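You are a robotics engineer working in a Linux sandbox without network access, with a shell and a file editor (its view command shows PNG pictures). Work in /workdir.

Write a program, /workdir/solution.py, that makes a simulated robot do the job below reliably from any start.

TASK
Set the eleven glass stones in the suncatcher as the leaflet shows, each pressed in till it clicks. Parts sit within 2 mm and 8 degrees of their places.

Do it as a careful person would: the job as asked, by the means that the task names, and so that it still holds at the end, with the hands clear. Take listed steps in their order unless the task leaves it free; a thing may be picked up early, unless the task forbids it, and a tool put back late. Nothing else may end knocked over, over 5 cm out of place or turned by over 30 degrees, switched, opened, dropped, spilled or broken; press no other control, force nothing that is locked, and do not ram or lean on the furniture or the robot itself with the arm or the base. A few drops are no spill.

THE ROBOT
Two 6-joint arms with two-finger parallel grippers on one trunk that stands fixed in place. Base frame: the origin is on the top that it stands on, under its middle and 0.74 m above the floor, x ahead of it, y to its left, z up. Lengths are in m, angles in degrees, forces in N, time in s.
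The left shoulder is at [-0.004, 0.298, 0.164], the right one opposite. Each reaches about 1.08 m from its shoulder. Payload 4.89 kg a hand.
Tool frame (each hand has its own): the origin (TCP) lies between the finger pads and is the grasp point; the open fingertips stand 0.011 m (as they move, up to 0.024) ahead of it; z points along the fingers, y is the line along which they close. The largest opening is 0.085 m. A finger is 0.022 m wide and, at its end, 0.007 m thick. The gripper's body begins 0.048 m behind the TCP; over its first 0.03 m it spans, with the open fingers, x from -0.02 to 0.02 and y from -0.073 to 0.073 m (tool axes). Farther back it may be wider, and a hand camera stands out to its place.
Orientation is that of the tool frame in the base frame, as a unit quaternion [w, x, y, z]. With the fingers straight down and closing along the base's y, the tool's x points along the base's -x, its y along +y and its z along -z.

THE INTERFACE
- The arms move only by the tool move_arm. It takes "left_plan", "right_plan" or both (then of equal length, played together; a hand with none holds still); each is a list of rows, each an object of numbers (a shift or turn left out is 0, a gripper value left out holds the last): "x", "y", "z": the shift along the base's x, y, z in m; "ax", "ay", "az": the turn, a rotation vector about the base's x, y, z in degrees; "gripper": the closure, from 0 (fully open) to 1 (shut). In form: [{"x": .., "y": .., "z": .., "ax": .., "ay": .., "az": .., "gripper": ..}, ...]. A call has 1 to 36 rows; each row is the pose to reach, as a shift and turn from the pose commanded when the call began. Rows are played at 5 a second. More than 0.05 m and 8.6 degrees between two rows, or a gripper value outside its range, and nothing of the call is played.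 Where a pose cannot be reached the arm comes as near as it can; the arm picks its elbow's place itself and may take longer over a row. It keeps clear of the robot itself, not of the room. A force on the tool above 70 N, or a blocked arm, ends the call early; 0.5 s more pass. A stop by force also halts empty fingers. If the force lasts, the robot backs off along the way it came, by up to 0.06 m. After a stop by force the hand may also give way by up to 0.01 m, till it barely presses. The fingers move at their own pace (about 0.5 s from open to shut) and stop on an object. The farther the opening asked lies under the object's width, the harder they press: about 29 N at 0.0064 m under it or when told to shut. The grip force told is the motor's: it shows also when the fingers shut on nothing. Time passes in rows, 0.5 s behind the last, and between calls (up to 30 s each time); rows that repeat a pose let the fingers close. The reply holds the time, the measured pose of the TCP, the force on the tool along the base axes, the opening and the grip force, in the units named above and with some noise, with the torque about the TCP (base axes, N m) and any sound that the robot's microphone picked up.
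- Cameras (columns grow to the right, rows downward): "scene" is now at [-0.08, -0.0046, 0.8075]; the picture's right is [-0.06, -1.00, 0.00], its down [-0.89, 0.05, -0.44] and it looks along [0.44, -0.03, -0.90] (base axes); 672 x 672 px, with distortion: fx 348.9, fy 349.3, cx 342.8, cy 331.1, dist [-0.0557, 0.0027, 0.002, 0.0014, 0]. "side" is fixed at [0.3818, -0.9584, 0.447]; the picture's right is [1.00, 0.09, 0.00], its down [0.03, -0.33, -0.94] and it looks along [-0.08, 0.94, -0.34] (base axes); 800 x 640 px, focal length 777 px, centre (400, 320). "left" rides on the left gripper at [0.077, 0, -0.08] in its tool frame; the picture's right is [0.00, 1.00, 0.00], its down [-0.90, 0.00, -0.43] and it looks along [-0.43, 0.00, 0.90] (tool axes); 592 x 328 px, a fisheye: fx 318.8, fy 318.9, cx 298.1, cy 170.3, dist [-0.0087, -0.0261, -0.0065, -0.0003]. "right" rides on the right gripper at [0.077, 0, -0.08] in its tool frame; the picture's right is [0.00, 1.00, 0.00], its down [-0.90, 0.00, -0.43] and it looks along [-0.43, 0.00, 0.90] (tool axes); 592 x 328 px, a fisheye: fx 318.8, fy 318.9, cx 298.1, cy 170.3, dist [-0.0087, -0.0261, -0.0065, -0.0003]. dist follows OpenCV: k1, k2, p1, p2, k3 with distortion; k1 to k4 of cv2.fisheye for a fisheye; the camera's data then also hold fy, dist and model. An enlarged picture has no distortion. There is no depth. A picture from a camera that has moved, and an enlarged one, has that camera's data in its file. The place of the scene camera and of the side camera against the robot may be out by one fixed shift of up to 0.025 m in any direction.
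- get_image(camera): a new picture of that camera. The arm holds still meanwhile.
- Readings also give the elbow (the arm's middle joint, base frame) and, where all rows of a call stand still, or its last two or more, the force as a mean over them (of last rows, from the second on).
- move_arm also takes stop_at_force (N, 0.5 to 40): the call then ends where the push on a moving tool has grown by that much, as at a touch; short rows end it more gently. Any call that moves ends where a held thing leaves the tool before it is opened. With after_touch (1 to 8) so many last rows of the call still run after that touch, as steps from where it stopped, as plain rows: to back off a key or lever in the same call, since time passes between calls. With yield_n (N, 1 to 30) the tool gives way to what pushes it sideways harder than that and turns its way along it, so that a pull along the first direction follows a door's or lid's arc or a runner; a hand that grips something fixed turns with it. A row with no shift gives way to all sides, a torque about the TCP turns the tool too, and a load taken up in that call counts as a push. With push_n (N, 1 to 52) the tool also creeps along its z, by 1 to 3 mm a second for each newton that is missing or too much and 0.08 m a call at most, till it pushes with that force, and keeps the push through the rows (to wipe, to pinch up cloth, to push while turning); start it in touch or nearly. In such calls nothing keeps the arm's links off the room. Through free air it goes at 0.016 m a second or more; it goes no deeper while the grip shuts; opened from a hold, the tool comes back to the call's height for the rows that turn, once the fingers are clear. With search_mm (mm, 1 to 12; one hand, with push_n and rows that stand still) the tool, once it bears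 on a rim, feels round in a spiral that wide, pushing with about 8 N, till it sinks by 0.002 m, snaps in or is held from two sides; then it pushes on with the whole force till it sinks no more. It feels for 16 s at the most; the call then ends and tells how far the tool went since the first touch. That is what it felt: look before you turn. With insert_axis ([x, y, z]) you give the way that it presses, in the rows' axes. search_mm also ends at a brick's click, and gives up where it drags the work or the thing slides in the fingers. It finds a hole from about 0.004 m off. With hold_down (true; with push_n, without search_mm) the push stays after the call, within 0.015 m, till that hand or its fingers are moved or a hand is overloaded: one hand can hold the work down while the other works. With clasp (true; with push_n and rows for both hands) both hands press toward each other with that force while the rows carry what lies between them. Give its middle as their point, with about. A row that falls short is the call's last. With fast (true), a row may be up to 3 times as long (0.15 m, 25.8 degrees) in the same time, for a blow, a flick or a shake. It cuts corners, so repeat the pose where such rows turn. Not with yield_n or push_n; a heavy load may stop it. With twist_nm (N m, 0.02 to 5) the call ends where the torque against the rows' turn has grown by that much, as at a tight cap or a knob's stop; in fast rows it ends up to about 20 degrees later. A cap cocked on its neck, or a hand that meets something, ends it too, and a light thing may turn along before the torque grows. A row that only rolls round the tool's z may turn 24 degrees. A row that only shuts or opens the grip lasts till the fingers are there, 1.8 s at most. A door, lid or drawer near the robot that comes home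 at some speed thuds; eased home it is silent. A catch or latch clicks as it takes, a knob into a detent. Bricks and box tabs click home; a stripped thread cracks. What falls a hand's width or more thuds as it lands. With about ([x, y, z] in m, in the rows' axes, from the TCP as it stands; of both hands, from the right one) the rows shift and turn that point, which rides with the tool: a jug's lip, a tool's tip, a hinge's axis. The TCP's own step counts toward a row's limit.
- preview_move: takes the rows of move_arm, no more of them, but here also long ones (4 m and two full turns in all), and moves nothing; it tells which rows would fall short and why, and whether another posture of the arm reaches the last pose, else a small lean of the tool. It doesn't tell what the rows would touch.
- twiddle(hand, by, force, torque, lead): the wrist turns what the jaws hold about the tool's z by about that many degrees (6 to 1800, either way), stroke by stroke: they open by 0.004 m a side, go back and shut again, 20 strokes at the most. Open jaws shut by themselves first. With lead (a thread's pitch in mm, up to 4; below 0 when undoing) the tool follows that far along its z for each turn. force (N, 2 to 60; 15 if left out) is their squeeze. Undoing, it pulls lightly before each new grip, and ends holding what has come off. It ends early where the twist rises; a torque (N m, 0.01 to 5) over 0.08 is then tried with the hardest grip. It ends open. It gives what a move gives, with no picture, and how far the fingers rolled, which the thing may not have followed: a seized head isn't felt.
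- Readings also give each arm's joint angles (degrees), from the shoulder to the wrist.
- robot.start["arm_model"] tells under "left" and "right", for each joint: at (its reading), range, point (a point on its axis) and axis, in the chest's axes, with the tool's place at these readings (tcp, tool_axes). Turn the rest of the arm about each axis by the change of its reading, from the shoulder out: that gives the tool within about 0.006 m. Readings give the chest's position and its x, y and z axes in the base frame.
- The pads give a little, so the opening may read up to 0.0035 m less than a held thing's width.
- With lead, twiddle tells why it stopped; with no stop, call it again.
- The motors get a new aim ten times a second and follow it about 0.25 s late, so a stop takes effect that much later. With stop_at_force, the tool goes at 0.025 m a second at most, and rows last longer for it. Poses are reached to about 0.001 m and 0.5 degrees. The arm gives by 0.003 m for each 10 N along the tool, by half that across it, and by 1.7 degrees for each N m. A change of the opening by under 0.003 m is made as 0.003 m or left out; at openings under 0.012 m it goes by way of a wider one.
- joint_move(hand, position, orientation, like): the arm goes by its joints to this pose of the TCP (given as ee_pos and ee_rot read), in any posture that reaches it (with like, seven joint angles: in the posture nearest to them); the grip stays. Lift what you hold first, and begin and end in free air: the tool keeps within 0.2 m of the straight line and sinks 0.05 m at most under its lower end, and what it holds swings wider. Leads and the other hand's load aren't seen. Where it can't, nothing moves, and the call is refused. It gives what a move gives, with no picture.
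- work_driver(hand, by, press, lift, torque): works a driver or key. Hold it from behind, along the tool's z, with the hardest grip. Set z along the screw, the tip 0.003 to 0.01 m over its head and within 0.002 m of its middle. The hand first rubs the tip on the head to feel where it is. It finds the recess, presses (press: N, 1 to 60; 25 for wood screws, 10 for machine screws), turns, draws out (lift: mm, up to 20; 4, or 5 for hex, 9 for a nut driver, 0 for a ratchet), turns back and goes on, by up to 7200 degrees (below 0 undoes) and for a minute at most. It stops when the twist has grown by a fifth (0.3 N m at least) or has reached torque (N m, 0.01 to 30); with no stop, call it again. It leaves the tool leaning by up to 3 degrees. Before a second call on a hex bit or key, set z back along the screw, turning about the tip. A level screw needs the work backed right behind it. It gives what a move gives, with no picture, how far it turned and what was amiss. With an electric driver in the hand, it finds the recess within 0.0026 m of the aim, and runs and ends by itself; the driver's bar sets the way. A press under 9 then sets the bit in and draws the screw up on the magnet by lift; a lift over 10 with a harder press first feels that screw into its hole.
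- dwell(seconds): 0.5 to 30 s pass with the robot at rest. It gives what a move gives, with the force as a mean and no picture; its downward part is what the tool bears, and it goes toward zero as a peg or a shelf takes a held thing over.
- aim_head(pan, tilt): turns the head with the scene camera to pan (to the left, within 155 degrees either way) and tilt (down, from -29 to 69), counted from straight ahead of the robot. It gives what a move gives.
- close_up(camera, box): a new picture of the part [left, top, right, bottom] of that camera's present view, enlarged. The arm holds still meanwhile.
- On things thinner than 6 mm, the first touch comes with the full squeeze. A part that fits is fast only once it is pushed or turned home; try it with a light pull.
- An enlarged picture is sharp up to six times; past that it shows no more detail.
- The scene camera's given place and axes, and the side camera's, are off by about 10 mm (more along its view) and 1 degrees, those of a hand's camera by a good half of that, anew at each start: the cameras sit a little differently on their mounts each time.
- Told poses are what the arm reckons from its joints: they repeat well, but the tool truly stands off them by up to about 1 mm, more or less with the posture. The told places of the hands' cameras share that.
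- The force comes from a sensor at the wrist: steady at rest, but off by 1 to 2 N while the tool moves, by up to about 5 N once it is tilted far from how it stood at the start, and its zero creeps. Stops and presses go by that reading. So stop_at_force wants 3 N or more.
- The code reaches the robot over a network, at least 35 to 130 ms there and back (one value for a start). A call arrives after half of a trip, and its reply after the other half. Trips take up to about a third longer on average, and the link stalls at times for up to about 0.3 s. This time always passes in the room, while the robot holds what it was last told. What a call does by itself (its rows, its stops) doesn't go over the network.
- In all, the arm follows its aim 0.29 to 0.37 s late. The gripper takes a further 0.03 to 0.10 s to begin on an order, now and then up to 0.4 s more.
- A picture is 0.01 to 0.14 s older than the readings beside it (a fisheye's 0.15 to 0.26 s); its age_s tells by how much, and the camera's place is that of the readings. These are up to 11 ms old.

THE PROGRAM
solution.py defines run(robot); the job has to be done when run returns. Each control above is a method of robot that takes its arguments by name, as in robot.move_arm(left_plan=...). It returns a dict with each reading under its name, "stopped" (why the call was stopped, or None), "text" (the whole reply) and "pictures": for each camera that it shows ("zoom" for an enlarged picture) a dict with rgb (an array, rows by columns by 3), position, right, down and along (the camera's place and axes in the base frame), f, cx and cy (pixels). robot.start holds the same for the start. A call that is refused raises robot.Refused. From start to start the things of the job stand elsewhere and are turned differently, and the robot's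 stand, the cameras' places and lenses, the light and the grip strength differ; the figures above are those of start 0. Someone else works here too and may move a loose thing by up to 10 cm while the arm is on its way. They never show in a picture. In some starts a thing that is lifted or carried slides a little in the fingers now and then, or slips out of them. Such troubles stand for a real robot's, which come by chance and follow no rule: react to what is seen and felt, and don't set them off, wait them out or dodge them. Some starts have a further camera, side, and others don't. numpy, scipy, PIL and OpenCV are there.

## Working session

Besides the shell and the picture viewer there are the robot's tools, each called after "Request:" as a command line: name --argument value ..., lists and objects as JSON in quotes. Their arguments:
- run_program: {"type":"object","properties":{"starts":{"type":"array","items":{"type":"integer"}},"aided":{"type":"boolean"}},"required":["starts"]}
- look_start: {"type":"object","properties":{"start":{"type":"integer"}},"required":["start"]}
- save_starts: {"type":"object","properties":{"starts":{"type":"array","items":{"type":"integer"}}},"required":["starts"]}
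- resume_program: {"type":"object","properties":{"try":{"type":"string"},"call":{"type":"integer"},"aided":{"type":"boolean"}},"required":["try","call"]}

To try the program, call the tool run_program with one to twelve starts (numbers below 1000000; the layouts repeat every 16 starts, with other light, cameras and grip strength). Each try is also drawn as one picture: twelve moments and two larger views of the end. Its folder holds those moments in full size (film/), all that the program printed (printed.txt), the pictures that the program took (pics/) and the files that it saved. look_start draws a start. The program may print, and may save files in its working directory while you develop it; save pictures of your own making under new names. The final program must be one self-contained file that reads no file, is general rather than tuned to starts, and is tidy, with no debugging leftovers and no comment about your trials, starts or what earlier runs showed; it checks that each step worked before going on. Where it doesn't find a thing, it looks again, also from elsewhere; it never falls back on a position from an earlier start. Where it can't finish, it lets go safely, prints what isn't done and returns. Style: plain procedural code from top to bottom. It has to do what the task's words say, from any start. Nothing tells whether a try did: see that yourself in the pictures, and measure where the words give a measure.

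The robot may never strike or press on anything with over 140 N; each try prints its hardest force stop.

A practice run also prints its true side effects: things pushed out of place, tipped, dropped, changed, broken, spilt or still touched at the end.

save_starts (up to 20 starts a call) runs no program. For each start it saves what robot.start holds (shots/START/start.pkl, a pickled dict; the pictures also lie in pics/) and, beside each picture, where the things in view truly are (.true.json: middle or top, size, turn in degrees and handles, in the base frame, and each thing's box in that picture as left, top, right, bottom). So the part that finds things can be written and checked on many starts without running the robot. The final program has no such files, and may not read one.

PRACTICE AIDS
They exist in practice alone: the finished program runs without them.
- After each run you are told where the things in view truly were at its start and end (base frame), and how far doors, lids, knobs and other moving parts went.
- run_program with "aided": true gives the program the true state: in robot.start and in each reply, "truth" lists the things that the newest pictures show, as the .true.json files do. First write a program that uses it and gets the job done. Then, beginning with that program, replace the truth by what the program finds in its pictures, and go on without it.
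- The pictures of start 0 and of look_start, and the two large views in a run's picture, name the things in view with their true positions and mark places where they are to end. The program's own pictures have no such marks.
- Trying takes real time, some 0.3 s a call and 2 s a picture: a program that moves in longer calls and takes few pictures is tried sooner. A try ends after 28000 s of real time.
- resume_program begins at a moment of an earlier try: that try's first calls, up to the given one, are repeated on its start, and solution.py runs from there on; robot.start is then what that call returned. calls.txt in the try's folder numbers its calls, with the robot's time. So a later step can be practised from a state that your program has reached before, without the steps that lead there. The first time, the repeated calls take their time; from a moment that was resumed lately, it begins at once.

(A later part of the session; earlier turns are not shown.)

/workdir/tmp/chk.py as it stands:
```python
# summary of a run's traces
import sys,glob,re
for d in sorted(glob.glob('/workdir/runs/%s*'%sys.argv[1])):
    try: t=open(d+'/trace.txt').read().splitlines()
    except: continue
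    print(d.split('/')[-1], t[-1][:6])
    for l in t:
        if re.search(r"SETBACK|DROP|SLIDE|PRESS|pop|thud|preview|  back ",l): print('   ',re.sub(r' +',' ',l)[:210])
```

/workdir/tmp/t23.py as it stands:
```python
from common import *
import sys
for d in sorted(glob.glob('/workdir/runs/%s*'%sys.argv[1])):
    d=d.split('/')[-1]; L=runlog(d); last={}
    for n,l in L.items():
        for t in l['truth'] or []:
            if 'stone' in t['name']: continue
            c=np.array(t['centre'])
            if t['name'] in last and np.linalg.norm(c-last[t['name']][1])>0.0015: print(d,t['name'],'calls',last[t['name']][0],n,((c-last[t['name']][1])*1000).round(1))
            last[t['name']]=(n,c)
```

Request:
run_program --starts '[109,111,112,113,114,115,116,117,118,119,120,121]' --aided true

```text
start 109: the program ran to its end; ended at 502 s after 346 calls; force stops 0; side effects: none; picture: runs/020_start109/film.png
truly, at the start (base frame, m): suncatcher frame middle [0.286, 0.179, 0.003], turned 8.0 degrees; large round stone middle [0.283, -0.125, 0.016], turned 177.0 degrees; oval stone middle [0.404, -0.16, 0.008], turned 79.0 degrees; oval stone middle [0.307, -0.181, 0.016], turned 50.0 degrees; oval stone middle [0.273, -0.254, 0.016], turned 118.0 degrees; oval stone middle [0.352, -0.04, 0.016], turned -13.0 degrees; oval stone middle [0.223, -0.189, 0.016], turned -177.0 degrees; small round stone middle [0.251, -0.06, 0.016], turned -142.0 degrees; small round stone middle [0.358, -0.152, 0.016], turned 96.0 degrees; small round stone middle [0.393, -0.085, 0.008], turned -119.0 degrees; small round stone middle [0.215, -0.246, 0.016], turned 16.0 degrees; small round stone middle [0.157, -0.041, 0.008], turned -95.0 degrees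; leaflet middle [0.519, 0.115, 0.133], turned -90.0 degrees; window handle middle [0.679, -0.193, 0.587], turned to 0.0 degrees (shut 0.0, open 90.0); teal t-shirt middle [0.33, -0.387, 0.032], its own corners (two of the hem, then the upper outer ends) [[0.335, -0.466, 0.001], [0.326, -0.394, 0.001], [0.428, -0.337, 0.001], [0.253, -0.442, 0.001]], the middle of its top edge [0.352, -0.303, 0.005], 20% lying open
truly, at the end (base frame, m): suncatcher frame middle [0.286, 0.178, 0.003], turned 8.0 degrees; large round stone middle [0.288, 0.17, 0.011], turned -177.0 degrees; oval stone middle [0.318, 0.139, 0.011], turned -46.0 degrees; oval stone middle [0.282, 0.212, 0.011], turned -82.0 degrees; oval stone middle [0.245, 0.177, 0.011], turned 170.0 degrees; oval stone middle [0.326, 0.189, 0.011], turned 26.0 degrees; oval stone middle [0.268, 0.132, 0.011], turned 62.0 degrees; small round stone middle [0.297, 0.104, 0.011], turned -178.0 degrees; small round stone middle [0.242, 0.217, 0.011], turned -15.0 degrees; small round stone middle [0.228, 0.141, 0.011], turned 102.0 degrees; small round stone middle [0.318, 0.228, 0.011], turned -161.0 degrees; small round stone middle [0.353, 0.159, 0.011], turned -105.0 degrees; leaflet middle [0.519, 0.115, 0.133], turned -90.0 degrees; white bead board middle [0.269, -0.14, 0.004], turned -90.0 degrees
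truly, parts that move: window handle turns from 0 (shut) to 90 (open) degrees: 0 at the start, 0 to 0 on the way, 0 at the end
All eleven stones are set.

start 111: the program ran to its end; ended at 594 s after 397 calls; force stops 0; side effects: none; picture: runs/020_start111/film.png
truly, at the start (base frame, m): suncatcher frame middle [0.376, 0.164, 0.003], turned -154.0 degrees; large round stone middle [0.357, -0.099, 0.016], turned -173.0 degrees; oval stone middle [0.256, -0.14, 0.008], turned -169.0 degrees; oval stone middle [0.256, -0.059, 0.008], turned -106.0 degrees; oval stone middle [0.342, -0.169, 0.016], turned -24.0 degrees; oval stone middle [0.432, -0.1, 0.016], turned -107.0 degrees; oval stone middle [0.285, -0.236, 0.016], turned 70.0 degrees; small round stone middle [0.477, -0.156, 0.008], turned -77.0 degrees; small round stone middle [0.414, -0.16, 0.016], turned -84.0 degrees; small round stone middle [0.38, -0.248, 0.016], turned 34.0 degrees; small round stone middle [0.478, -0.256, 0.008], turned 55.0 degrees; small round stone middle [0.325, -0.057, 0.016], turned 55.0 degrees; leaflet middle [0.626, 0.127, 0.133], turned -89.0 degrees; teal t-shirt middle [0.43, -0.387, 0.032], its own corners (two of the hem, then the upper outer ends) [[0.434, -0.466, 0.001], [0.426, -0.394, 0.001], [0.528, -0.338, 0.001], [0.353, -0.442, 0.001]], the middle of its top edge [0.452, -0.303, 0.005], 20% lying open; window handle middle [0.779, -0.194, 0.587], turned to 0.0 degrees (shut 0.0, open 90.0)
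truly, at the end (base frame, m): suncatcher frame middle [0.376, 0.162, 0.003], turned -154.0 degrees; large round stone middle [0.373, 0.169, 0.011], turned -172.0 degrees; oval stone middle [0.381, 0.212, 0.011], turned -101.0 degrees; oval stone middle [0.342, 0.14, 0.011], turned 43.0 degrees; oval stone middle [0.391, 0.13, 0.011], turned -65.0 degrees; oval stone middle [0.335, 0.19, 0.011], turned 150.0 degrees; oval stone middle [0.415, 0.175, 0.011], turned 7.0 degrees; small round stone middle [0.361, 0.104, 0.011], turned -130.0 degrees; small round stone middle [0.307, 0.161, 0.011], turned 141.0 degrees; small round stone middle [0.344, 0.229, 0.011], turned 177.0 degrees; small round stone middle [0.431, 0.138, 0.011], turned 174.0 degrees; small round stone middle [0.421, 0.215, 0.011], turned -136.0 degrees; leaflet middle [0.626, 0.127, 0.133], turned -89.0 degrees; white bead board middle [0.369, -0.14, 0.004], turned -90.0 degrees
truly, parts that move: window handle turns from 0 (shut) to 90 (open) degrees: 0 at the start, 0 to 0 on the way, 0 at the end
Setback: the oval stone is not where it was seen.
Setback: the fingers met something beside the small stone.
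All eleven stones are set.

start 112: the program ran to its end; ended at 531 s after 369 calls; force stops 0; side effects: none; picture: runs/020_start112/film.png
truly, at the start (base frame, m): suncatcher frame middle [0.311, 0.131, 0.003], turned 33.0 degrees; large round stone middle [0.42, -0.109, 0.014], turned -78.0 degrees; oval stone middle [0.453, -0.303, 0.008], turned -64.0 degrees; oval stone middle [0.263, -0.313, 0.016], turned -162.0 degrees; oval stone middle [0.311, -0.144, 0.016], turned 54.0 degrees; oval stone middle [0.226, -0.086, 0.016], turned -154.0 degrees; oval stone middle [0.353, -0.28, 0.016], turned -140.0 degrees; small round stone middle [0.339, -0.206, 0.016], turned -32.0 degrees; small round stone middle [0.459, -0.209, 0.008], turned 89.0 degrees; small round stone middle [0.365, -0.141, 0.016], turned -168.0 degrees; small round stone middle [0.255, -0.255, 0.016], turned -99.0 degrees; small round stone middle [0.438, -0.177, 0.008], turned 82.0 degrees; leaflet middle [0.578, 0.035, 0.133], turned -92.0 degrees; teal t-shirt middle [0.38, -0.437, 0.032], its own corners (two of the hem, then the upper outer ends) [[0.385, -0.516, 0.001], [0.376, -0.444, 0.001], [0.478, -0.387, 0.001], [0.303, -0.492, 0.001]], the middle of its top edge [0.402, -0.353, 0.005], 20% lying open
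truly, at the end (base frame, m): suncatcher frame middle [0.311, 0.131, 0.003], turned 33.0 degrees; large round stone middle [0.315, 0.124, 0.011], turned -70.0 degrees; oval stone middle [0.313, 0.081, 0.011], turned -93.0 degrees; oval stone middle [0.274, 0.113, 0.011], turned 15.0 degrees; oval stone middle [0.355, 0.109, 0.011], turned -21.0 degrees; oval stone middle [0.292, 0.16, 0.011], turned -57.0 degrees; oval stone middle [0.342, 0.158, 0.011], turned -129.0 degrees; small round stone middle [0.318, 0.19, 0.011], turned -31.0 degrees; small round stone middle [0.379, 0.141, 0.011], turned 54.0 degrees; small round stone middle [0.274, 0.073, 0.011], turned 70.0 degrees; small round stone middle [0.253, 0.148, 0.011], turned 39.0 degrees; small round stone middle [0.351, 0.069, 0.011], turned 77.0 degrees; leaflet middle [0.578, 0.035, 0.133], turned -92.0 degrees; white bead board middle [0.319, -0.19, 0.004], turned -90.0 degrees
All eleven stones are set.

start 113: the program ran to its end; ended at 607 s after 412 calls; force stops 0; side effects: none; picture: runs/020_start113/film.png
truly, at the start (base frame, m): suncatcher frame middle [0.21, 0.13, 0.003], turned 63.0 degrees; large round stone middle [0.325, -0.177, 0.012], turned -99.0 degrees; oval stone middle [0.235, -0.088, 0.016], turned -85.0 degrees; oval stone middle [0.348, -0.27, 0.008], turned -76.0 degrees; oval stone middle [0.327, -0.11, 0.008], turned 88.0 degrees; oval stone middle [0.157, -0.138, 0.016], turned -118.0 degrees; oval stone middle [0.273, -0.204, 0.016], turned 128.0 degrees; small round stone middle [0.14, -0.229, 0.016], turned 161.0 degrees; small round stone middle [0.159, -0.305, 0.016], turned 35.0 degrees; small round stone middle [0.239, -0.267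, 0.016], turned -13.0 degrees; small round stone middle [0.172, -0.088, 0.016], turned -128.0 degrees; small round stone middle [0.111, -0.126, 0.008], turned 119.0 degrees; leaflet middle [0.477, 0.07, 0.133], turned -90.0 degrees; teal t-shirt middle [0.28, -0.437, 0.032], its own corners (two of the hem, then the upper outer ends) [[0.285, -0.516, 0.001], [0.276, -0.444, 0.001], [0.378, -0.387, 0.001], [0.203, -0.492, 0.001]], the middle of its top edge [0.302, -0.353, 0.005], 20% lying open; window handle middle [0.629, -0.243, 0.587], turned to 0.0 degrees (shut 0.0, open 90.0)
truly, at the end (base frame, m): suncatcher frame middle [0.277, 0.164, 0.003], turned 64.0 degrees; large round stone middle [0.285, 0.16, 0.011], turned -96.0 degrees; oval stone middle [0.327, 0.167, 0.011], turned 10.0 degrees; oval stone middle [0.255, 0.129, 0.011], turned 46.0 degrees; oval stone middle [0.246, 0.179, 0.011], turned 154.0 degrees; oval stone middle [0.305, 0.122, 0.011], turned -62.0 degrees; oval stone middle [0.291, 0.203, 0.011], turned -99.0 degrees; small round stone middle [0.22, 0.149, 0.011], turned 81.0 degrees; small round stone middle [0.344, 0.131, 0.011], turned 84.0 degrees; small round stone middle [0.254, 0.219, 0.011], turned -9.0 degrees; small round stone middle [0.331, 0.207, 0.011], turned 44.0 degrees; small round stone middle [0.275, 0.095, 0.011], turned 171.0 degrees; leaflet middle [0.477, 0.07, 0.133], turned -90.0 degrees; white bead board middle [0.219, -0.19, 0.004], turned -90.0 degrees; purple cloth middle [0.367, 0.534, 0.016], its own corners [[0.333, 0.646, 0.001], [0.279, 0.511, 0.013], [0.341, 0.376, 0.022], [0.478, 0.557, 0.001]], 37% lying open
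truly, parts that move: window handle turns from 0 (shut) to 90 (open) degrees: 0 at the start, 0 to 0 on the way, 0 at the end
Setback: the frame is not where it was.
All eleven stones are set.

start 114: the program ran to its end; ended at 583 s after 412 calls; force stops 0; side effects: none; picture: runs/020_start114/film.png
truly, at the start (base frame, m): suncatcher frame middle [0.238, 0.134, 0.003], turned -111.0 degrees; large round stone middle [0.222, -0.247, 0.016], turned -85.0 degrees; oval stone middle [0.396, -0.12, 0.008], turned 81.0 degrees; oval stone middle [0.304, -0.171, 0.016], turned -35.0 degrees; oval stone middle [0.245, -0.121, 0.016], turned 48.0 degrees; oval stone middle [0.154, -0.057, 0.008], turned -11.0 degrees; oval stone middle [0.254, -0.195, 0.016], turned 81.0 degrees; small round stone middle [0.223, -0.055, 0.016], turned -122.0 degrees; small round stone middle [0.36, -0.036, 0.016], turned -141.0 degrees; small round stone middle [0.262, -0.075, 0.016], turned 109.0 degrees; small round stone middle [0.403, -0.168, 0.008], turned 161.0 degrees; small round stone middle [0.331, -0.221, 0.016], turned 178.0 degrees; leaflet middle [0.528, 0.146, 0.133], turned -91.0 degrees; teal t-shirt middle [0.33, -0.387, 0.032], its own corners (two of the hem, then the upper outer ends) [[0.335, -0.466, 0.001], [0.326, -0.394, 0.001], [0.428, -0.337, 0.001], [0.253, -0.442, 0.001]], the middle of its top edge [0.352, -0.303, 0.005], 20% lying open; white bead board middle [0.269, -0.14, 0.004], turned -90.0 degrees
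truly, at the end (base frame, m): suncatcher frame middle [0.238, 0.135, 0.003], turned -112.0 degrees; large round stone middle [0.23, 0.138, 0.011], turned -84.0 degrees; oval stone middle [0.228, 0.095, 0.011], turned 87.0 degrees; oval stone middle [0.189, 0.127, 0.011], turned -166.0 degrees; oval stone middle [0.27, 0.122, 0.011], turned -21.0 degrees; oval stone middle [0.258, 0.171, 0.011], turned -129.0 degrees; oval stone middle [0.208, 0.174, 0.011], turned -57.0 degrees; small round stone middle [0.266, 0.082, 0.011], turned -13.0 degrees; small round stone middle [0.169, 0.162, 0.011], turned -33.0 degrees; small round stone middle [0.294, 0.154, 0.011], turned -98.0 degrees; small round stone middle [0.188, 0.087, 0.011], turned 42.0 degrees; small round stone middle [0.235, 0.204, 0.011], turned -178.0 degrees; leaflet middle [0.528, 0.146, 0.133], turned -91.0 degrees; white bead board middle [0.269, -0.14, 0.004], turned -90.0 degrees
Setback: the oval stone is not where it was seen.
All eleven stones are set.

start 115: the program ran to its end; ended at 493 s after 347 calls; force stops 0; side effects: none; picture: runs/020_start115/film.png
truly, at the start (base frame, m): suncatcher frame middle [0.181, 0.184, 0.003], turned 26.0 degrees; large round stone middle [0.271, -0.214, 0.016], turned -93.0 degrees; oval stone middle [0.203, -0.055, 0.016], turned -3.0 degrees; oval stone middle [0.212, -0.258, 0.016], turned -83.0 degrees; oval stone middle [0.139, -0.063, 0.016], turned -57.0 degrees; oval stone middle [0.15, -0.25, 0.016], turned -114.0 degrees; oval stone middle [0.172, -0.128, 0.016], turned 72.0 degrees; small round stone middle [0.262, -0.139, 0.016], turned 92.0 degrees; small round stone middle [0.352, -0.163, 0.008], turned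 -176.0 degrees; small round stone middle [0.351, -0.228, 0.008], turned 57.0 degrees; small round stone middle [0.329, -0.05, 0.008], turned 101.0 degrees; small round stone middle [0.223, -0.18, 0.016], turned -87.0 degrees; leaflet middle [0.468, 0.125, 0.133], turned -91.0 degrees; window handle middle [0.629, -0.193, 0.587], turned to 0.0 degrees (shut 0.0, open 90.0); teal t-shirt middle [0.28, -0.387, 0.032], its own corners (two of the hem, then the upper outer ends) [[0.285, -0.466, 0.001], [0.276, -0.394, 0.001], [0.378, -0.337, 0.001], [0.203, -0.442, 0.001]], the middle of its top edge [0.302, -0.303, 0.005], 20% lying open
truly, at the end (base frame, m): suncatcher frame middle [0.181, 0.182, 0.003], turned 26.0 degrees; large round stone middle [0.185, 0.174, 0.011], turned -90.0 degrees; oval stone middle [0.142, 0.168, 0.011], turned -172.0 degrees; oval stone middle [0.216, 0.204, 0.011], turned 45.0 degrees; oval stone middle [0.223, 0.154, 0.011], turned -28.0 degrees; oval stone middle [0.177, 0.132, 0.011], turned -101.0 degrees; oval stone middle [0.166, 0.213, 0.011], turned -64.0 degrees; small round stone middle [0.214, 0.115, 0.011], turned 86.0 degrees; small round stone middle [0.126, 0.205, 0.011], turned -43.0 degrees; small round stone middle [0.196, 0.239, 0.011], turned 54.0 degrees; small round stone middle [0.137, 0.128, 0.011], turned -9.0 degrees; small round stone middle [0.25, 0.184, 0.011], turned 12.0 degrees; leaflet middle [0.468, 0.125, 0.133], turned -91.0 degrees; white bead board middle [0.219, -0.14, 0.004], turned -90.0 degrees
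truly, parts that move: window handle turns from 0 (shut) to 90 (open) degrees: 0 at the start, 0 to 0 on the way, 0 at the end
All eleven stones are set.

start 116: the program ran to its end; ended at 490 s after 347 calls; force stops 0; side effects: none; picture: runs/020_start116/film.png
truly, at the start (base frame, m): suncatcher frame middle [0.181, 0.165, 0.003], turned 49.0 degrees; large round stone middle [0.088, -0.125, 0.008], turned -10.0 degrees; oval stone middle [0.328, -0.098, 0.012], turned -163.0 degrees; oval stone middle [0.221, -0.069, 0.016], turned 159.0 degrees; oval stone middle [0.173, -0.246, 0.016], turned -118.0 degrees; oval stone middle [0.219, -0.129, 0.016], turned 113.0 degrees; oval stone middle [0.199, -0.19, 0.016], turned 167.0 degrees; small round stone middle [0.223, -0.249, 0.016], turned 73.0 degrees; small round stone middle [0.351, -0.177, 0.008], turned 20.0 degrees; small round stone middle [0.284, -0.249, 0.016], turned -42.0 degrees; small round stone middle [0.345, -0.251, 0.008], turned 68.0 degrees; small round stone middle [0.174, -0.074, 0.016], turned 89.0 degrees; leaflet middle [0.479, 0.066, 0.133], turned -89.0 degrees; window handle middle [0.629, -0.194, 0.587], turned to 0.0 degrees (shut 0.0, open 90.0); teal t-shirt middle [0.28, -0.387, 0.032], its own corners (two of the hem, then the upper outer ends) [[0.284, -0.466, 0.001], [0.276, -0.394, 0.001], [0.378, -0.338, 0.001], [0.203, -0.442, 0.001]], the middle of its top edge [0.302, -0.303, 0.005], 20% lying open; white bead board middle [0.219, -0.14, 0.004], turned -90.0 degrees
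truly, at the end (base frame, m): suncatcher frame middle [0.179, 0.164, 0.003], turned 50.0 degrees; large round stone middle [0.185, 0.158, 0.011], turned 0.0 degrees; oval stone middle [0.202, 0.198, 0.011], turned -112.0 degrees; oval stone middle [0.228, 0.155, 0.011], turned -4.0 degrees; oval stone middle [0.196, 0.117, 0.011], turned -76.0 degrees; oval stone middle [0.153, 0.186, 0.011], turned 140.0 degrees; oval stone middle [0.149, 0.136, 0.011], turned 32.0 degrees; small round stone middle [0.236, 0.116, 0.011], turned -173.0 degrees; small round stone middle [0.161, 0.097, 0.011], turned 24.0 degrees; small round stone middle [0.17, 0.222, 0.011], turned -142.0 degrees; small round stone middle [0.12, 0.163, 0.011], turned 17.0 degrees; small round stone middle [0.241, 0.193, 0.011], turned -105.0 degrees; leaflet middle [0.479, 0.066, 0.133], turned -89.0 degrees; white bead board middle [0.219, -0.14, 0.004], turned -90.0 degrees
truly, parts that move: window handle turns from 0 (shut) to 90 (open) degrees: 0 at the start, 0 to 0 on the way, 0 at the end
All eleven stones are set.

start 117: the program ran to its end; ended at 486 s after 347 calls; force stops 0; side effects: none; picture: runs/020_start117/film.png
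truly, at the start (base frame, m): suncatcher frame middle [0.28, 0.03, 0.003], turned -61.0 degrees; large round stone middle [0.259, -0.237, 0.016], turned -161.0 degrees; oval stone middle [0.304, -0.156, 0.016], turned -11.0 degrees; oval stone middle [0.313, -0.302, 0.016], turned -69.0 degrees; oval stone middle [0.289, -0.359, 0.016], turned -133.0 degrees; oval stone middle [0.396, -0.229, 0.008], turned 78.0 degrees; oval stone middle [0.223, -0.182, 0.016], turned -163.0 degrees; small round stone middle [0.217, -0.245, 0.016], turned 89.0 degrees; small round stone middle [0.203, -0.348, 0.016], turned 106.0 degrees; small round stone middle [0.368, -0.309, 0.008], turned 95.0 degrees; small round stone middle [0.332, -0.216, 0.016], turned 10.0 degrees; small round stone middle [0.336, -0.347, 0.016], turned -4.0 degrees; leaflet middle [0.528, 0.056, 0.133], turned -90.0 degrees; teal t-shirt middle [0.33, -0.487, 0.032], its own corners (two of the hem, then the upper outer ends) [[0.335, -0.566, 0.001], [0.326, -0.494, 0.001], [0.428, -0.437, 0.001], [0.253, -0.542, 0.001]], the middle of its top edge [0.352, -0.403, 0.005], 20% lying open; white bead board middle [0.249, -0.25, 0.004], turned -86.0 degrees
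truly, at the end (base frame, m): suncatcher frame middle [0.279, 0.03, 0.003], turned -61.0 degrees; large round stone middle [0.272, 0.026, 0.011], turned -154.0 degrees; oval stone middle [0.309, 0.046, 0.011], turned 25.0 degrees; oval stone middle [0.253, -0.013, 0.011], turned -115.0 degrees; oval stone middle [0.303, -0.004, 0.011], turned 137.0 degrees; oval stone middle [0.264, 0.068, 0.011], turned -79.0 degrees; oval stone middle [0.229, 0.031, 0.011], turned -8.0 degrees; small round stone middle [0.224, 0.071, 0.011], turned -143.0 degrees; small round stone middle [0.214, -0.006, 0.011], turned 119.0 degrees; small round stone middle [0.284, -0.039, 0.011], turned 146.0 degrees; small round stone middle [0.3, 0.086, 0.011], turned 21.0 degrees; small round stone middle [0.337, 0.017, 0.011], turned -11.0 degrees; leaflet middle [0.528, 0.056, 0.133], turned -90.0 degrees; white bead board middle [0.249, -0.25, 0.004], turned -86.0 degrees
truly, parts that move: window handle turns from 0 (shut) to 90 (open) degrees: 0 at the start, 0 to 0 on the way, 0 at the end
All eleven stones are set.

start 118: the program ran to its end; ended at 610 s after 411 calls; force stops 0; side effects: none; picture: runs/020_start118/film.png
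truly, at the start (base frame, m): suncatcher frame middle [0.195, 0.091, 0.003], turned -134.0 degrees; large round stone middle [0.111, -0.167, 0.012], turned 155.0 degrees; oval stone middle [0.331, -0.136, 0.008], turned -105.0 degrees; oval stone middle [0.28, -0.109, 0.016], turned -153.0 degrees; oval stone middle [0.333, -0.185, 0.008], turned 4.0 degrees; oval stone middle [0.296, -0.233, 0.016], turned -92.0 degrees; oval stone middle [0.349, -0.234, 0.008], turned 132.0 degrees; small round stone middle [0.23, -0.173, 0.016], turned -115.0 degrees; small round stone middle [0.223, -0.132, 0.016], turned -65.0 degrees; small round stone middle [0.219, -0.1, 0.016], turned -1.0 degrees; small round stone middle [0.171, -0.193, 0.016], turned 49.0 degrees; small round stone middle [0.255, -0.287, 0.016], turned -86.0 degrees; leaflet middle [0.463, 0.084, 0.133], turned -90.0 degrees; teal t-shirt middle [0.28, -0.437, 0.032], its own corners (two of the hem, then the upper outer ends) [[0.285, -0.516, 0.001], [0.276, -0.444, 0.001], [0.378, -0.387, 0.001], [0.203, -0.492, 0.001]], the middle of its top edge [0.302, -0.353, 0.005], 20% lying open
truly, at the end (base frame, m): suncatcher frame middle [0.239, 0.041, 0.003], turned -136.0 degrees; large round stone middle [0.233, 0.047, 0.011], turned 145.0 degrees; oval stone middle [0.263, 0.016, 0.011], turned -46.0 degrees; oval stone middle [0.272, 0.066, 0.011], turned -154.0 degrees; oval stone middle [0.213, 0.009, 0.011], turned 62.0 degrees; oval stone middle [0.227, 0.09, 0.011], turned 98.0 degrees; oval stone middle [0.191, 0.055, 0.011], turned -10.0 degrees; small round stone middle [0.174, 0.018, 0.011], turned 116.0 degrees; small round stone middle [0.298, 0.035, 0.011], turned -93.0 degrees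; small round stone middle [0.242, -0.018, 0.011], turned -7.0 degrees; small round stone middle [0.264, 0.105, 0.011], turned -148.0 degrees; small round stone middle [0.187, 0.095, 0.011], turned -75.0 degrees; leaflet middle [0.463, 0.084, 0.133], turned -90.0 degrees; white bead board middle [0.219, -0.19, 0.004], turned -90.0 degrees
Setback: the frame is not where it was.
All eleven stones are set.

start 119: the program ran to its end; ended at 598 s after 401 calls; force stops 0; side effects: none; picture: runs/020_start119/film.png
truly, at the start (base frame, m): suncatcher frame middle [0.176, 0.116, 0.003], turned -165.0 degrees; large round stone middle [0.119, -0.272, 0.014], turned -154.0 degrees; oval stone middle [0.352, -0.208, 0.008], turned 23.0 degrees; oval stone middle [0.317, -0.108, 0.016], turned 17.0 degrees; oval stone middle [0.205, -0.133, 0.016], turned -31.0 degrees; oval stone middle [0.354, -0.264, 0.008], turned -14.0 degrees; oval stone middle [0.172, -0.282, 0.016], turned 99.0 degrees; small round stone middle [0.26, -0.185, 0.016], turned 88.0 degrees; small round stone middle [0.16, -0.133, 0.016], turned -170.0 degrees; small round stone middle [0.269, -0.238, 0.016], turned -24.0 degrees; small round stone middle [0.238, -0.091, 0.016], turned 82.0 degrees; small round stone middle [0.109, -0.105, 0.008], turned -25.0 degrees; leaflet middle [0.469, 0.067, 0.133], turned -86.0 degrees; teal t-shirt middle [0.28, -0.437, 0.032], its own corners (two of the hem, then the upper outer ends) [[0.285, -0.516, 0.001], [0.276, -0.444, 0.001], [0.378, -0.387, 0.001], [0.203, -0.492, 0.001]], the middle of its top edge [0.302, -0.353, 0.005], 20% lying open; window handle middle [0.629, -0.243, 0.587], turned to 0.0 degrees (shut 0.0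, open 90.0); white bead board middle [0.219, -0.19, 0.004], turned -90.0 degrees
truly, at the end (base frame, m): suncatcher frame middle [0.184, 0.098, 0.003], turned -165.0 degrees; large round stone middle [0.182, 0.106, 0.011], turned -153.0 degrees; oval stone middle [0.146, 0.083, 0.011], turned -146.0 degrees; oval stone middle [0.197, 0.146, 0.011], turned -111.0 degrees; oval stone middle [0.225, 0.104, 0.011], turned -3.0 degrees; oval stone middle [0.193, 0.065, 0.011], turned -77.0 degrees; oval stone middle [0.149, 0.133, 0.011], turned 142.0 degrees; small round stone middle [0.234, 0.065, 0.011], turned -175.0 degrees; small round stone middle [0.116, 0.109, 0.011], turned 133.0 degrees; small round stone middle [0.237, 0.142, 0.011], turned -21.0 degrees; small round stone middle [0.165, 0.17, 0.011], turned -16.0 degrees; small round stone middle [0.159, 0.044, 0.011], turned -104.0 degrees; leaflet middle [0.469, 0.067, 0.133], turned -86.0 degrees; white bead board middle [0.219, -0.19, 0.004], turned -90.0 degrees
truly, parts that move: window handle turns from 0 (shut) to 90 (open) degrees: 0 at the start, 0 to 0 on the way, 0 at the end
Setback: the oval stone is not where it was seen.
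All eleven stones are set.

start 120: the program ran to its end; ended at 486 s after 346 calls; force stops 0; side effects: none; picture: runs/020_start120/film.png
truly, at the start (base frame, m): suncatcher frame middle [0.376, 0.082, 0.003], turned -64.0 degrees; large round stone middle [0.347, -0.156, 0.016], turned -111.0 degrees; oval stone middle [0.42, -0.104, 0.016], turned -60.0 degrees; oval stone middle [0.454, -0.221, 0.016], turned 78.0 degrees; oval stone middle [0.343, -0.245, 0.016], turned 8.0 degrees; oval stone middle [0.262, -0.204, 0.012], turned -13.0 degrees; oval stone middle [0.295, -0.148, 0.016], turned 65.0 degrees; small round stone middle [0.359, -0.098, 0.016], turned 60.0 degrees; small round stone middle [0.415, -0.205, 0.016], turned -104.0 degrees; small round stone middle [0.299, -0.289, 0.016], turned 14.0 degrees; small round stone middle [0.35, -0.205, 0.016], turned 83.0 degrees; small round stone middle [0.508, -0.285, 0.008], turned -87.0 degrees; leaflet middle [0.623, 0.039, 0.133], turned -90.0 degrees; teal t-shirt middle [0.43, -0.437, 0.032], its own corners (two of the hem, then the upper outer ends) [[0.434, -0.516, 0.001], [0.426, -0.444, 0.001], [0.528, -0.388, 0.001], [0.353, -0.492, 0.001]], the middle of its top edge [0.452, -0.353, 0.005], 20% lying open; window handle middle [0.779, -0.244, 0.587], turned to 0.0 degrees (shut 0.0, open 90.0); white bead board middle [0.369, -0.19, 0.004], turned -90.0 degrees
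truly, at the end (base frame, m): suncatcher frame middle [0.377, 0.081, 0.003], turned -64.0 degrees; large round stone middle [0.37, 0.077, 0.011], turned -116.0 degrees; oval stone middle [0.327, 0.085, 0.011], turned 169.0 degrees; oval stone middle [0.349, 0.039, 0.011], turned 62.0 degrees; oval stone middle [0.399, 0.046, 0.011], turned -47.0 degrees; oval stone middle [0.408, 0.096, 0.011], turned 26.0 degrees; oval stone middle [0.364, 0.12, 0.011], turned -83.0 degrees; small round stone middle [0.324, 0.125, 0.011], turned -54.0 degrees; small round stone middle [0.379, 0.012, 0.011], turned -120.0 degrees; small round stone middle [0.31, 0.048, 0.011], turned -28.0 degrees; small round stone middle [0.401, 0.135, 0.011], turned -115.0 degrees; small round stone middle [0.435, 0.066, 0.011], turned -112.0 degrees; leaflet middle [0.623, 0.039, 0.133], turned -90.0 degrees; white bead board middle [0.369, -0.19, 0.004], turned -90.0 degrees
truly, parts that move: window handle turns from 0 (shut) to 90 (open) degrees: 0 at the start, 0 to 0 on the way, 0 at the end
All eleven stones are set.

start 121: the program ran to its end; ended at 509 s after 369 calls; force stops 0; side effects: none; picture: runs/020_start121/film.png
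truly, at the start (base frame, m): suncatcher frame middle [0.267, 0.059, 0.003], turned -104.0 degrees; large round stone middle [0.273, -0.202, 0.016], turned -49.0 degrees; oval stone middle [0.357, -0.107, 0.016], turned -135.0 degrees; oval stone middle [0.354, -0.229, 0.016], turned 28.0 degrees; oval stone middle [0.373, -0.166, 0.012], turned 111.0 degrees; oval stone middle [0.264, -0.089, 0.016], turned 68.0 degrees; oval stone middle [0.169, -0.226, 0.014], turned 148.0 degrees; small round stone middle [0.237, -0.141, 0.016], turned 168.0 degrees; small round stone middle [0.295, -0.135, 0.016], turned 63.0 degrees; small round stone middle [0.157, -0.183, 0.008], turned 12.0 degrees; small round stone middle [0.379, -0.301, 0.008], turned 22.0 degrees; small round stone middle [0.22, -0.309, 0.016], turned -19.0 degrees; leaflet middle [0.511, 0.064, 0.133], turned -90.0 degrees; teal t-shirt middle [0.33, -0.437, 0.032], its own corners (two of the hem, then the upper outer ends) [[0.335, -0.516, 0.001], [0.326, -0.444, 0.001], [0.428, -0.387, 0.001], [0.253, -0.492, 0.001]], the middle of its top edge [0.352, -0.353, 0.005], 20% lying open; window handle middle [0.679, -0.243, 0.587], turned to 0.0 degrees (shut 0.0, open 90.0); white bead board middle [0.269, -0.19, 0.004], turned -90.0 degrees
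truly, at the end (base frame, m): suncatcher frame middle [0.267, 0.059, 0.003], turned -104.0 degrees; large round stone middle [0.259, 0.061, 0.011], turned -45.0 degrees; oval stone middle [0.232, 0.094, 0.011], turned 130.0 degrees; oval stone middle [0.282, 0.098, 0.011], turned -122.0 degrees; oval stone middle [0.219, 0.045, 0.011], turned 21.0 degrees; oval stone middle [0.262, 0.018, 0.011], turned 93.0 degrees; oval stone middle [0.301, 0.051, 0.011], turned 166.0 degrees; small round stone middle [0.32, 0.086, 0.011], turned 167.0 degrees; small round stone middle [0.302, 0.011, 0.011], turned 47.0 degrees; small round stone middle [0.224, 0.005, 0.011], turned -77.0 degrees; small round stone middle [0.255, 0.127, 0.011], turned 17.0 degrees; small round stone middle [0.195, 0.077, 0.011], turned -60.0 degrees; leaflet middle [0.511, 0.064, 0.133], turned -90.0 degrees; white bead board middle [0.269, -0.19, 0.004], turned -90.0 degrees
truly, parts that move: window handle turns from 0 (shut) to 90 (open) degrees: 0 at the start, 0 to 0 on the way, 0 at the end
All eleven stones are set.
```

```bash
cd /workdir; python3 tmp/chk.py 020 | tail -15; python3 tmp/t23.py 020 | tail -30; for d in runs/020_*; do echo $d presses $(grep -c "stopped.*snap" $d/trace.txt) misses $(grep -c " back " $d/trace.txt) putdowns $(grep -c "put down" $d/trace.txt) pops $(grep -c "pop" $d/trace.txt); done; grep -n -B12 -A12 "fingers met" runs/020_start111/trace.txt | cut -c1-260
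```

```text
    [62] SETBACK the oval stone is not where it was seen [('next_step', 1472), ('fill', 1385), ('examine', 1062), ('look_at', 1035)]
020_start115 [346] 
    [32] SLIDE [ 17.1 -46.98 0. ]
    [330] SLIDE [-16.98 46.92 -0. ]
020_start116 [346] 
    [32] SLIDE [ 8.68 -49.24 0. ]
    [330] SLIDE [-8.48 48.81 -0. ]
020_start117 [346] 
020_start118 [410] 
    [75] SETBACK the frame is not where it was [('next_step', 1472), ('fill', 1398), ('set_held_stone', 1312)]
020_start119 [400] 
    [32] SLIDE [ 6.84 -18.79 0. ]
    [225] SETBACK the oval stone is not where it was seen [('next_step', 1472), ('fill', 1385), ('examine', 1062), ('look_at', 1035)]
020_start120 [345] 
020_start121 [368] 
020_start113 suncatcher frame calls 29 32 [67. 36.  0.]
020_start115 suncatcher frame calls 32 44 [ 18. -47.   0.]
020_start115 suncatcher frame calls 324 342 [-17.  46.   0.]
020_start116 suncatcher frame calls 32 44 [  8. -48.   0.]
020_start116 suncatcher frame calls 324 342 [-9. 47.  0.]
020_start118 suncatcher frame calls 29 32 [ 43. -50.   0.]
020_start119 suncatcher frame calls 32 44 [  7. -19.   0.]
020_start120 suncatcher frame calls 286 296 [ 0. -2.  0.]
runs/020_start109 presses 11 misses 0 putdowns 1 pops 0
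runs/020_start111 presses 11 misses 0 putdowns 1 pops 0
runs/020_start112 presses 11 misses 0 putdowns 2 pops 0
runs/020_start113 presses 11 misses 0 putdowns 3 pops 0
runs/020_start114 presses 11 misses 0 putdowns 3 pops 0
runs/020_start115 presses 11 misses 0 putdowns 0 pops 0
runs/020_start116 presses 11 misses 0 putdowns 0 pops 0
runs/020_start117 presses 11 misses 0 putdowns 1 pops 0
runs/020_start118 presses 11 misses 0 putdowns 3 pops 0
runs/020_start119 presses 11 misses 0 putdowns 2 pops 0
runs/020_start120 presses 11 misses 0 putdowns 1 pops 0
runs/020_start121 presses 11 misses 0 putdowns 2 pops 0
119-[323]   grasp [ 6.56  0.   21.37] pitch 0.0 rx 0.0 tips 5.1 w 16.6
120-[325]   held  [ 6.49  0.06 21.28] pitch -0.0 rx -0.0 tips 5.0 w 16.6 True [(64, 0.11), (64, 0.08), (64, 0.08)] | true err [ 0.5  -0.35 -0.77] tilt 0 yaw -77.0 inhand [ 7.   0.4 20.5]
121-[328]   frame moved [-0.45 -0.5  -0.36  0.03] share 0.65
122-[328]   held  [ 6.52  0.07 21.27] pitch -0.0 rx 0.0 tips 5.0 w 16.6 True [(64, 0.1), (64, 0.1), (64, 0.1)] | true err [ 0.3  -0.16 -0.34] tilt 0 yaw -129.0 inhand [ 6.8 -0.1 20.9]
123-[331]   settle err [-0.37  0.16  0.8 ] [-0.1   0.06 -0.03]
124-[332]    stopped: stopped in row 11 (left hand): the force on the tool changed by as much as was asked; the commanded pose now l ['heard: snap'] F [-0.1, 1.7, 0.5] w 0.0166 pos [364.7  98.4  31.9]
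125-[332]   release at [361.25 104.05  10.66] tilt 0.3 yaw -39.2
126-[334] FILL 10 t 497.2
127-[341] LOOK small [ 478.36 -256.85    7.68] tilt 0.0 yaw -4.1 ev 0.88 low -0.3 n 128 misfit 0.21 | true err [ 0.36 -0.85 -0.32] tilt 0 yaw 55.0
128-[343]   plan [ 0.   0.  21.3] pitch 0.0 rx 0.0 tips 5.0 w 36.3 open 26 yaw,tilt [-201.   -0.    0.    0.]
129-[347]   settle err [ 0.19  0.5  -0.27] [ 0.11 -0.02 -0.05]
130-[348]    stopped: stopped in row 9 (left hand): the force on the tool changed by as much as was asked; the commanded pose now li [] F [-0.5, 2.2, 0.8] w 0.0255 pos [ 478.4 -256.5   31.4]
131:[349] SETBACK the fingers met something beside the small stone [('next_step', 1472), ('fill', 1392), ('pick_up', 1225), ('grasp', 1196)]
132-[366]   frame moved [ 0.67 -0.64  0.3  -0.22] share 0.71
133-[366]   frame moved [-0.  0.  0.  0.] share 0.71
134-[366]   check frame [372.67 169.36   0.3    8.58] [0, 1, 2, 3, 4, 5, 6, 7, 8, 9]
135-[366] survey frame [372.67 169.36   0.3    8.58] stones [('s', [479, -256])]
136-[366] FILL 10 t 547.7
137-[373] LOOK small [ 478.29 -256.55    7.73] tilt 0.0 yaw 4.2 ev 0.90 low -0.3 n 128 misfit 0.20 | true err [ 0.29 -0.55 -0.27] tilt 0 yaw 55.0
138-[375]   plan [-6.   0.  21.3] pitch 0.0 rx 0.0 tips 5.0 w 36.3 open 26 yaw,tilt [-177.   -0.    0.    0.]
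139-[379]   settle err [ 0.16 -0.16 -0.36] [ 0.   -0.    0.31]
140-[381]   grasp [-6.   -0.   21.43] pitch 0.0 rx 0.0 tips 5.1 w 16.6
141-[383]   held  [-6.27  0.2  21.28] pitch -0.0 rx -0.0 tips 5.0 w 16.6 True [(64, 0.11), (64, 0.1), (64, 0.1)] | true err [ 0.1  -0.46  0.4 ] tilt 0 yaw 55.0 inhand [-6.3 -0.3 21.7]
142-[386]   frame moved [-0.38 -0.62 -0.45  0.03] share 0.82
143-[386]   held  [-6.34  0.24 21.3 ] pitch 0.0 rx -0.0 tips 5.0 w 16.6 True [(64, 0.13), (64, 0.1), (64, 0.09)] | true err [-0.01 -0.13  0.18] tilt 0 yaw 173.0 inhand [-6.2  0.3 21.5]
```

Request:
save_starts --starts '[300,301,302,303,304,305,306,307,308,309,310,311,312,313,314,315,316,317,318,319]'

```text
shots/300: start.pkl, pics/000_scene.true.json, pics/000_right.true.json, pics/000_left.true.json, pics/000_side.true.json
shots/301: start.pkl, pics/000_scene.true.json, pics/000_right.true.json, pics/000_left.true.json, pics/000_side.true.json
shots/302: start.pkl, pics/000_scene.true.json, pics/000_right.true.json, pics/000_left.true.json, pics/000_side.true.json
shots/303: start.pkl, pics/000_scene.true.json, pics/000_right.true.json, pics/000_left.true.json, pics/000_side.true.json
shots/304: start.pkl, pics/000_scene.true.json, pics/000_right.true.json, pics/000_left.true.json, pics/000_side.true.json
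shots/305: start.pkl, pics/000_scene.true.json, pics/000_right.true.json, pics/000_left.true.json, pics/000_side.true.json
shots/306: start.pkl, pics/000_scene.true.json, pics/000_right.true.json, pics/000_left.true.json, pics/000_side.true.json
shots/307: start.pkl, pics/000_scene.true.json, pics/000_right.true.json, pics/000_left.true.json, pics/000_side.true.json
shots/308: start.pkl, pics/000_scene.true.json, pics/000_right.true.json, pics/000_left.true.json, pics/000_side.true.json
shots/309: start.pkl, pics/000_scene.true.json, pics/000_right.true.json, pics/000_left.true.json, pics/000_side.true.json
shots/310: start.pkl, pics/000_scene.true.json, pics/000_right.true.json, pics/000_left.true.json, pics/000_side.true.json
shots/311: start.pkl, pics/000_scene.true.json, pics/000_right.true.json, pics/000_left.true.json, pics/000_side.true.json
shots/312: start.pkl, pics/000_scene.true.json, pics/000_right.true.json, pics/000_left.true.json, pics/000_side.true.json
shots/313: start.pkl, pics/000_scene.true.json, pics/000_right.true.json, pics/000_left.true.json, pics/000_side.true.json
shots/314: start.pkl, pics/000_scene.true.json, pics/000_right.true.json, pics/000_left.true.json, pics/000_side.true.json
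shots/315: start.pkl, pics/000_scene.true.json, pics/000_right.true.json, pics/000_left.true.json, pics/000_side.true.json
shots/316: start.pkl, pics/000_scene.true.json, pics/000_right.true.json, pics/000_left.true.json, pics/000_side.true.json
shots/317: start.pkl, pics/000_scene.true.json, pics/000_right.true.json, pics/000_left.true.json, pics/000_side.true.json
shots/318: start.pkl, pics/000_scene.true.json, pics/000_right.true.json, pics/000_left.true.json, pics/000_side.true.json
shots/319: start.pkl, pics/000_scene.true.json, pics/000_right.true.json, pics/000_left.true.json, pics/000_side.true.json
```

```bash
cd /workdir; ls shots/300 shots/300/pics
```

```text
shots/300:
pics
start.pkl

shots/300/pics:
000_left.json
000_left.png
000_left.true.json
000_right.json
000_right.png
000_right.true.json
000_scene.json
000_scene.png
000_scene.true.json
000_side.json
000_side.png
000_side.true.json
```

Request:
save_starts --starts '[320,321,322,323,324,325,326,327,328,329,330,331,332,333,334,335,336,337,338,339]'

```text
shots/320: start.pkl, pics/000_scene.true.json, pics/000_right.true.json, pics/000_left.true.json, pics/000_side.true.json
shots/321: start.pkl, pics/000_scene.true.json, pics/000_right.true.json, pics/000_left.true.json, pics/000_side.true.json
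shots/322: start.pkl, pics/000_scene.true.json, pics/000_right.true.json, pics/000_left.true.json, pics/000_side.true.json
shots/323: start.pkl, pics/000_scene.true.json, pics/000_right.true.json, pics/000_left.true.json, pics/000_side.true.json
shots/324: start.pkl, pics/000_scene.true.json, pics/000_right.true.json, pics/000_left.true.json, pics/000_side.true.json
shots/325: start.pkl, pics/000_scene.true.json, pics/000_right.true.json, pics/000_left.true.json, pics/000_side.true.json
shots/326: start.pkl, pics/000_scene.true.json, pics/000_right.true.json, pics/000_left.true.json, pics/000_side.true.json
shots/327: start.pkl, pics/000_scene.true.json, pics/000_right.true.json, pics/000_left.true.json, pics/000_side.true.json
shots/328: start.pkl, pics/000_scene.true.json, pics/000_right.true.json, pics/000_left.true.json, pics/000_side.true.json
shots/329: start.pkl, pics/000_scene.true.json, pics/000_right.true.json, pics/000_left.true.json, pics/000_side.true.json
shots/330: start.pkl, pics/000_scene.true.json, pics/000_right.true.json, pics/000_left.true.json, pics/000_side.true.json
shots/331: start.pkl, pics/000_scene.true.json, pics/000_right.true.json, pics/000_left.true.json, pics/000_side.true.json
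shots/332: start.pkl, pics/000_scene.true.json, pics/000_right.true.json, pics/000_left.true.json, pics/000_side.true.json
shots/333: start.pkl, pics/000_scene.true.json, pics/000_right.true.json, pics/000_left.true.json, pics/000_side.true.json
shots/334: start.pkl, pics/000_scene.true.json, pics/000_right.true.json, pics/000_left.true.json, pics/000_side.true.json
shots/335: start.pkl, pics/000_scene.true.json, pics/000_right.true.json, pics/000_left.true.json, pics/000_side.true.json
shots/336: start.pkl, pics/000_scene.true.json, pics/000_right.true.json, pics/000_left.true.json, pics/000_side.true.json
shots/337: start.pkl, pics/000_scene.true.json, pics/000_right.true.json, pics/000_left.true.json, pics/000_side.true.json
shots/338: start.pkl, pics/000_scene.true.json, pics/000_right.true.json, pics/000_left.true.json, pics/000_side.true.json
shots/339: start.pkl, pics/000_scene.true.json, pics/000_right.true.json, pics/000_left.true.json, pics/000_side.true.json
```

Request:
save_starts --starts '[340,341,342,343,344,345,346,347,348,349,350,351,352,353,354,355,356,357,358,359]'

```text
shots/340: start.pkl, pics/000_scene.true.json, pics/000_right.true.json, pics/000_left.true.json, pics/000_side.true.json
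shots/341: start.pkl, pics/000_scene.true.json, pics/000_right.true.json, pics/000_left.true.json, pics/000_side.true.json
shots/342: start.pkl, pics/000_scene.true.json, pics/000_right.true.json, pics/000_left.true.json, pics/000_side.true.json
shots/343: start.pkl, pics/000_scene.true.json, pics/000_right.true.json, pics/000_left.true.json, pics/000_side.true.json
shots/344: start.pkl, pics/000_scene.true.json, pics/000_right.true.json, pics/000_left.true.json, pics/000_side.true.json
shots/345: start.pkl, pics/000_scene.true.json, pics/000_right.true.json, pics/000_left.true.json, pics/000_side.true.json
shots/346: start.pkl, pics/000_scene.true.json, pics/000_right.true.json, pics/000_left.true.json, pics/000_side.true.json
shots/347: start.pkl, pics/000_scene.true.json, pics/000_right.true.json, pics/000_left.true.json, pics/000_side.true.json
shots/348: start.pkl, pics/000_scene.true.json, pics/000_right.true.json, pics/000_left.true.json, pics/000_side.true.json
shots/349: start.pkl, pics/000_scene.true.json, pics/000_right.true.json, pics/000_left.true.json, pics/000_side.true.json
shots/350: start.pkl, pics/000_scene.true.json, pics/000_right.true.json, pics/000_left.true.json, pics/000_side.true.json
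shots/351: start.pkl, pics/000_scene.true.json, pics/000_right.true.json, pics/000_left.true.json, pics/000_side.true.json
shots/352: start.pkl, pics/000_scene.true.json, pics/000_right.true.json, pics/000_left.true.json, pics/000_side.true.json
shots/353: start.pkl, pics/000_scene.true.json, pics/000_right.true.json, pics/000_left.true.json, pics/000_side.true.json
shots/354: start.pkl, pics/000_scene.true.json, pics/000_right.true.json, pics/000_left.true.json, pics/000_side.true.json
shots/355: start.pkl, pics/000_scene.true.json, pics/000_right.true.json, pics/000_left.true.json, pics/000_side.true.json
shots/356: start.pkl, pics/000_scene.true.json, pics/000_right.true.json, pics/000_left.true.json, pics/000_side.true.json
shots/357: start.pkl, pics/000_scene.true.json, pics/000_right.true.json, pics/000_left.true.json, pics/000_side.true.json
shots/358: start.pkl, pics/000_scene.true.json, pics/000_right.true.json, pics/000_left.true.json, pics/000_side.true.json
shots/359: start.pkl, pics/000_scene.true.json, pics/000_right.true.json, pics/000_left.true.json, pics/000_side.true.json
```

Request:
save_starts --starts '[360,361,362,363,364,365,366,367,368,369,370,371,372,373,374,375,376,377,378,379]'

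```text
shots/360: start.pkl, pics/000_scene.true.json, pics/000_right.true.json, pics/000_left.true.json, pics/000_side.true.json
shots/361: start.pkl, pics/000_scene.true.json, pics/000_right.true.json, pics/000_left.true.json, pics/000_side.true.json
shots/362: start.pkl, pics/000_scene.true.json, pics/000_right.true.json, pics/000_left.true.json, pics/000_side.true.json
shots/363: start.pkl, pics/000_scene.true.json, pics/000_right.true.json, pics/000_left.true.json, pics/000_side.true.json
shots/364: start.pkl, pics/000_scene.true.json, pics/000_right.true.json, pics/000_left.true.json, pics/000_side.true.json
shots/365: start.pkl, pics/000_scene.true.json, pics/000_right.true.json, pics/000_left.true.json, pics/000_side.true.json
shots/366: start.pkl, pics/000_scene.true.json, pics/000_right.true.json, pics/000_left.true.json, pics/000_side.true.json
shots/367: start.pkl, pics/000_scene.true.json, pics/000_right.true.json, pics/000_left.true.json, pics/000_side.true.json
shots/368: start.pkl, pics/000_scene.true.json, pics/000_right.true.json, pics/000_left.true.json, pics/000_side.true.json
shots/369: start.pkl, pics/000_scene.true.json, pics/000_right.true.json, pics/000_left.true.json, pics/000_side.true.json
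shots/370: start.pkl, pics/000_scene.true.json, pics/000_right.true.json, pics/000_left.true.json, pics/000_side.true.json
shots/371: start.pkl, pics/000_scene.true.json, pics/000_right.true.json, pics/000_left.true.json, pics/000_side.true.json
shots/372: start.pkl, pics/000_scene.true.json, pics/000_right.true.json, pics/000_left.true.json, pics/000_side.true.json
shots/373: start.pkl, pics/000_scene.true.json, pics/000_right.true.json, pics/000_left.true.json, pics/000_side.true.json
shots/374: start.pkl, pics/000_scene.true.json, pics/000_right.true.json, pics/000_left.true.json, pics/000_side.true.json
shots/375: start.pkl, pics/000_scene.true.json, pics/000_right.true.json, pics/000_left.true.json, pics/000_side.true.json
shots/376: start.pkl, pics/000_scene.true.json, pics/000_right.true.json, pics/000_left.true.json, pics/000_side.true.json
shots/377: start.pkl, pics/000_scene.true.json, pics/000_right.true.json, pics/000_left.true.json, pics/000_side.true.json
shots/378: start.pkl, pics/000_scene.true.json, pics/000_right.true.json, pics/000_left.true.json, pics/000_side.true.json
shots/379: start.pkl, pics/000_scene.true.json, pics/000_right.true.json, pics/000_left.true.json, pics/000_side.true.json
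```

Request:
save_starts --starts '[380,381,382,383,384,385,386,387,388,389,390,391,392,393,394,395,396,397,398,399]'

```text
shots/380: start.pkl, pics/000_scene.true.json, pics/000_right.true.json, pics/000_left.true.json, pics/000_side.true.json
shots/381: start.pkl, pics/000_scene.true.json, pics/000_right.true.json, pics/000_left.true.json, pics/000_side.true.json
shots/382: start.pkl, pics/000_scene.true.json, pics/000_right.true.json, pics/000_left.true.json, pics/000_side.true.json
shots/383: start.pkl, pics/000_scene.true.json, pics/000_right.true.json, pics/000_left.true.json, pics/000_side.true.json
shots/384: start.pkl, pics/000_scene.true.json, pics/000_right.true.json, pics/000_left.true.json, pics/000_side.true.json
shots/385: start.pkl, pics/000_scene.true.json, pics/000_right.true.json, pics/000_left.true.json, pics/000_side.true.json
shots/386: start.pkl, pics/000_scene.true.json, pics/000_right.true.json, pics/000_left.true.json, pics/000_side.true.json
shots/387: start.pkl, pics/000_scene.true.json, pics/000_right.true.json, pics/000_left.true.json, pics/000_side.true.json
shots/388: start.pkl, pics/000_scene.true.json, pics/000_right.true.json, pics/000_left.true.json, pics/000_side.true.json
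shots/389: start.pkl, pics/000_scene.true.json, pics/000_right.true.json, pics/000_left.true.json, pics/000_side.true.json
shots/390: start.pkl, pics/000_scene.true.json, pics/000_right.true.json, pics/000_left.true.json, pics/000_side.true.json
shots/391: start.pkl, pics/000_scene.true.json, pics/000_right.true.json, pics/000_left.true.json, pics/000_side.true.json
shots/392: start.pkl, pics/000_scene.true.json, pics/000_right.true.json, pics/000_left.true.json, pics/000_side.true.json
shots/393: start.pkl, pics/000_scene.true.json, pics/000_right.true.json, pics/000_left.true.json, pics/000_side.true.json
shots/394: start.pkl, pics/000_scene.true.json, pics/000_right.true.json, pics/000_left.true.json, pics/000_side.true.json
shots/395: start.pkl, pics/000_scene.true.json, pics/000_right.true.json, pics/000_left.true.json, pics/000_side.true.json
shots/396: start.pkl, pics/000_scene.true.json, pics/000_right.true.json, pics/000_left.true.json, pics/000_side.true.json
shots/397: start.pkl, pics/000_scene.true.json, pics/000_right.true.json, pics/000_left.true.json, pics/000_side.true.json
shots/398: start.pkl, pics/000_scene.true.json, pics/000_right.true.json, pics/000_left.true.json, pics/000_side.true.json
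shots/399: start.pkl, pics/000_scene.true.json, pics/000_right.true.json, pics/000_left.true.json, pics/000_side.true.json
```

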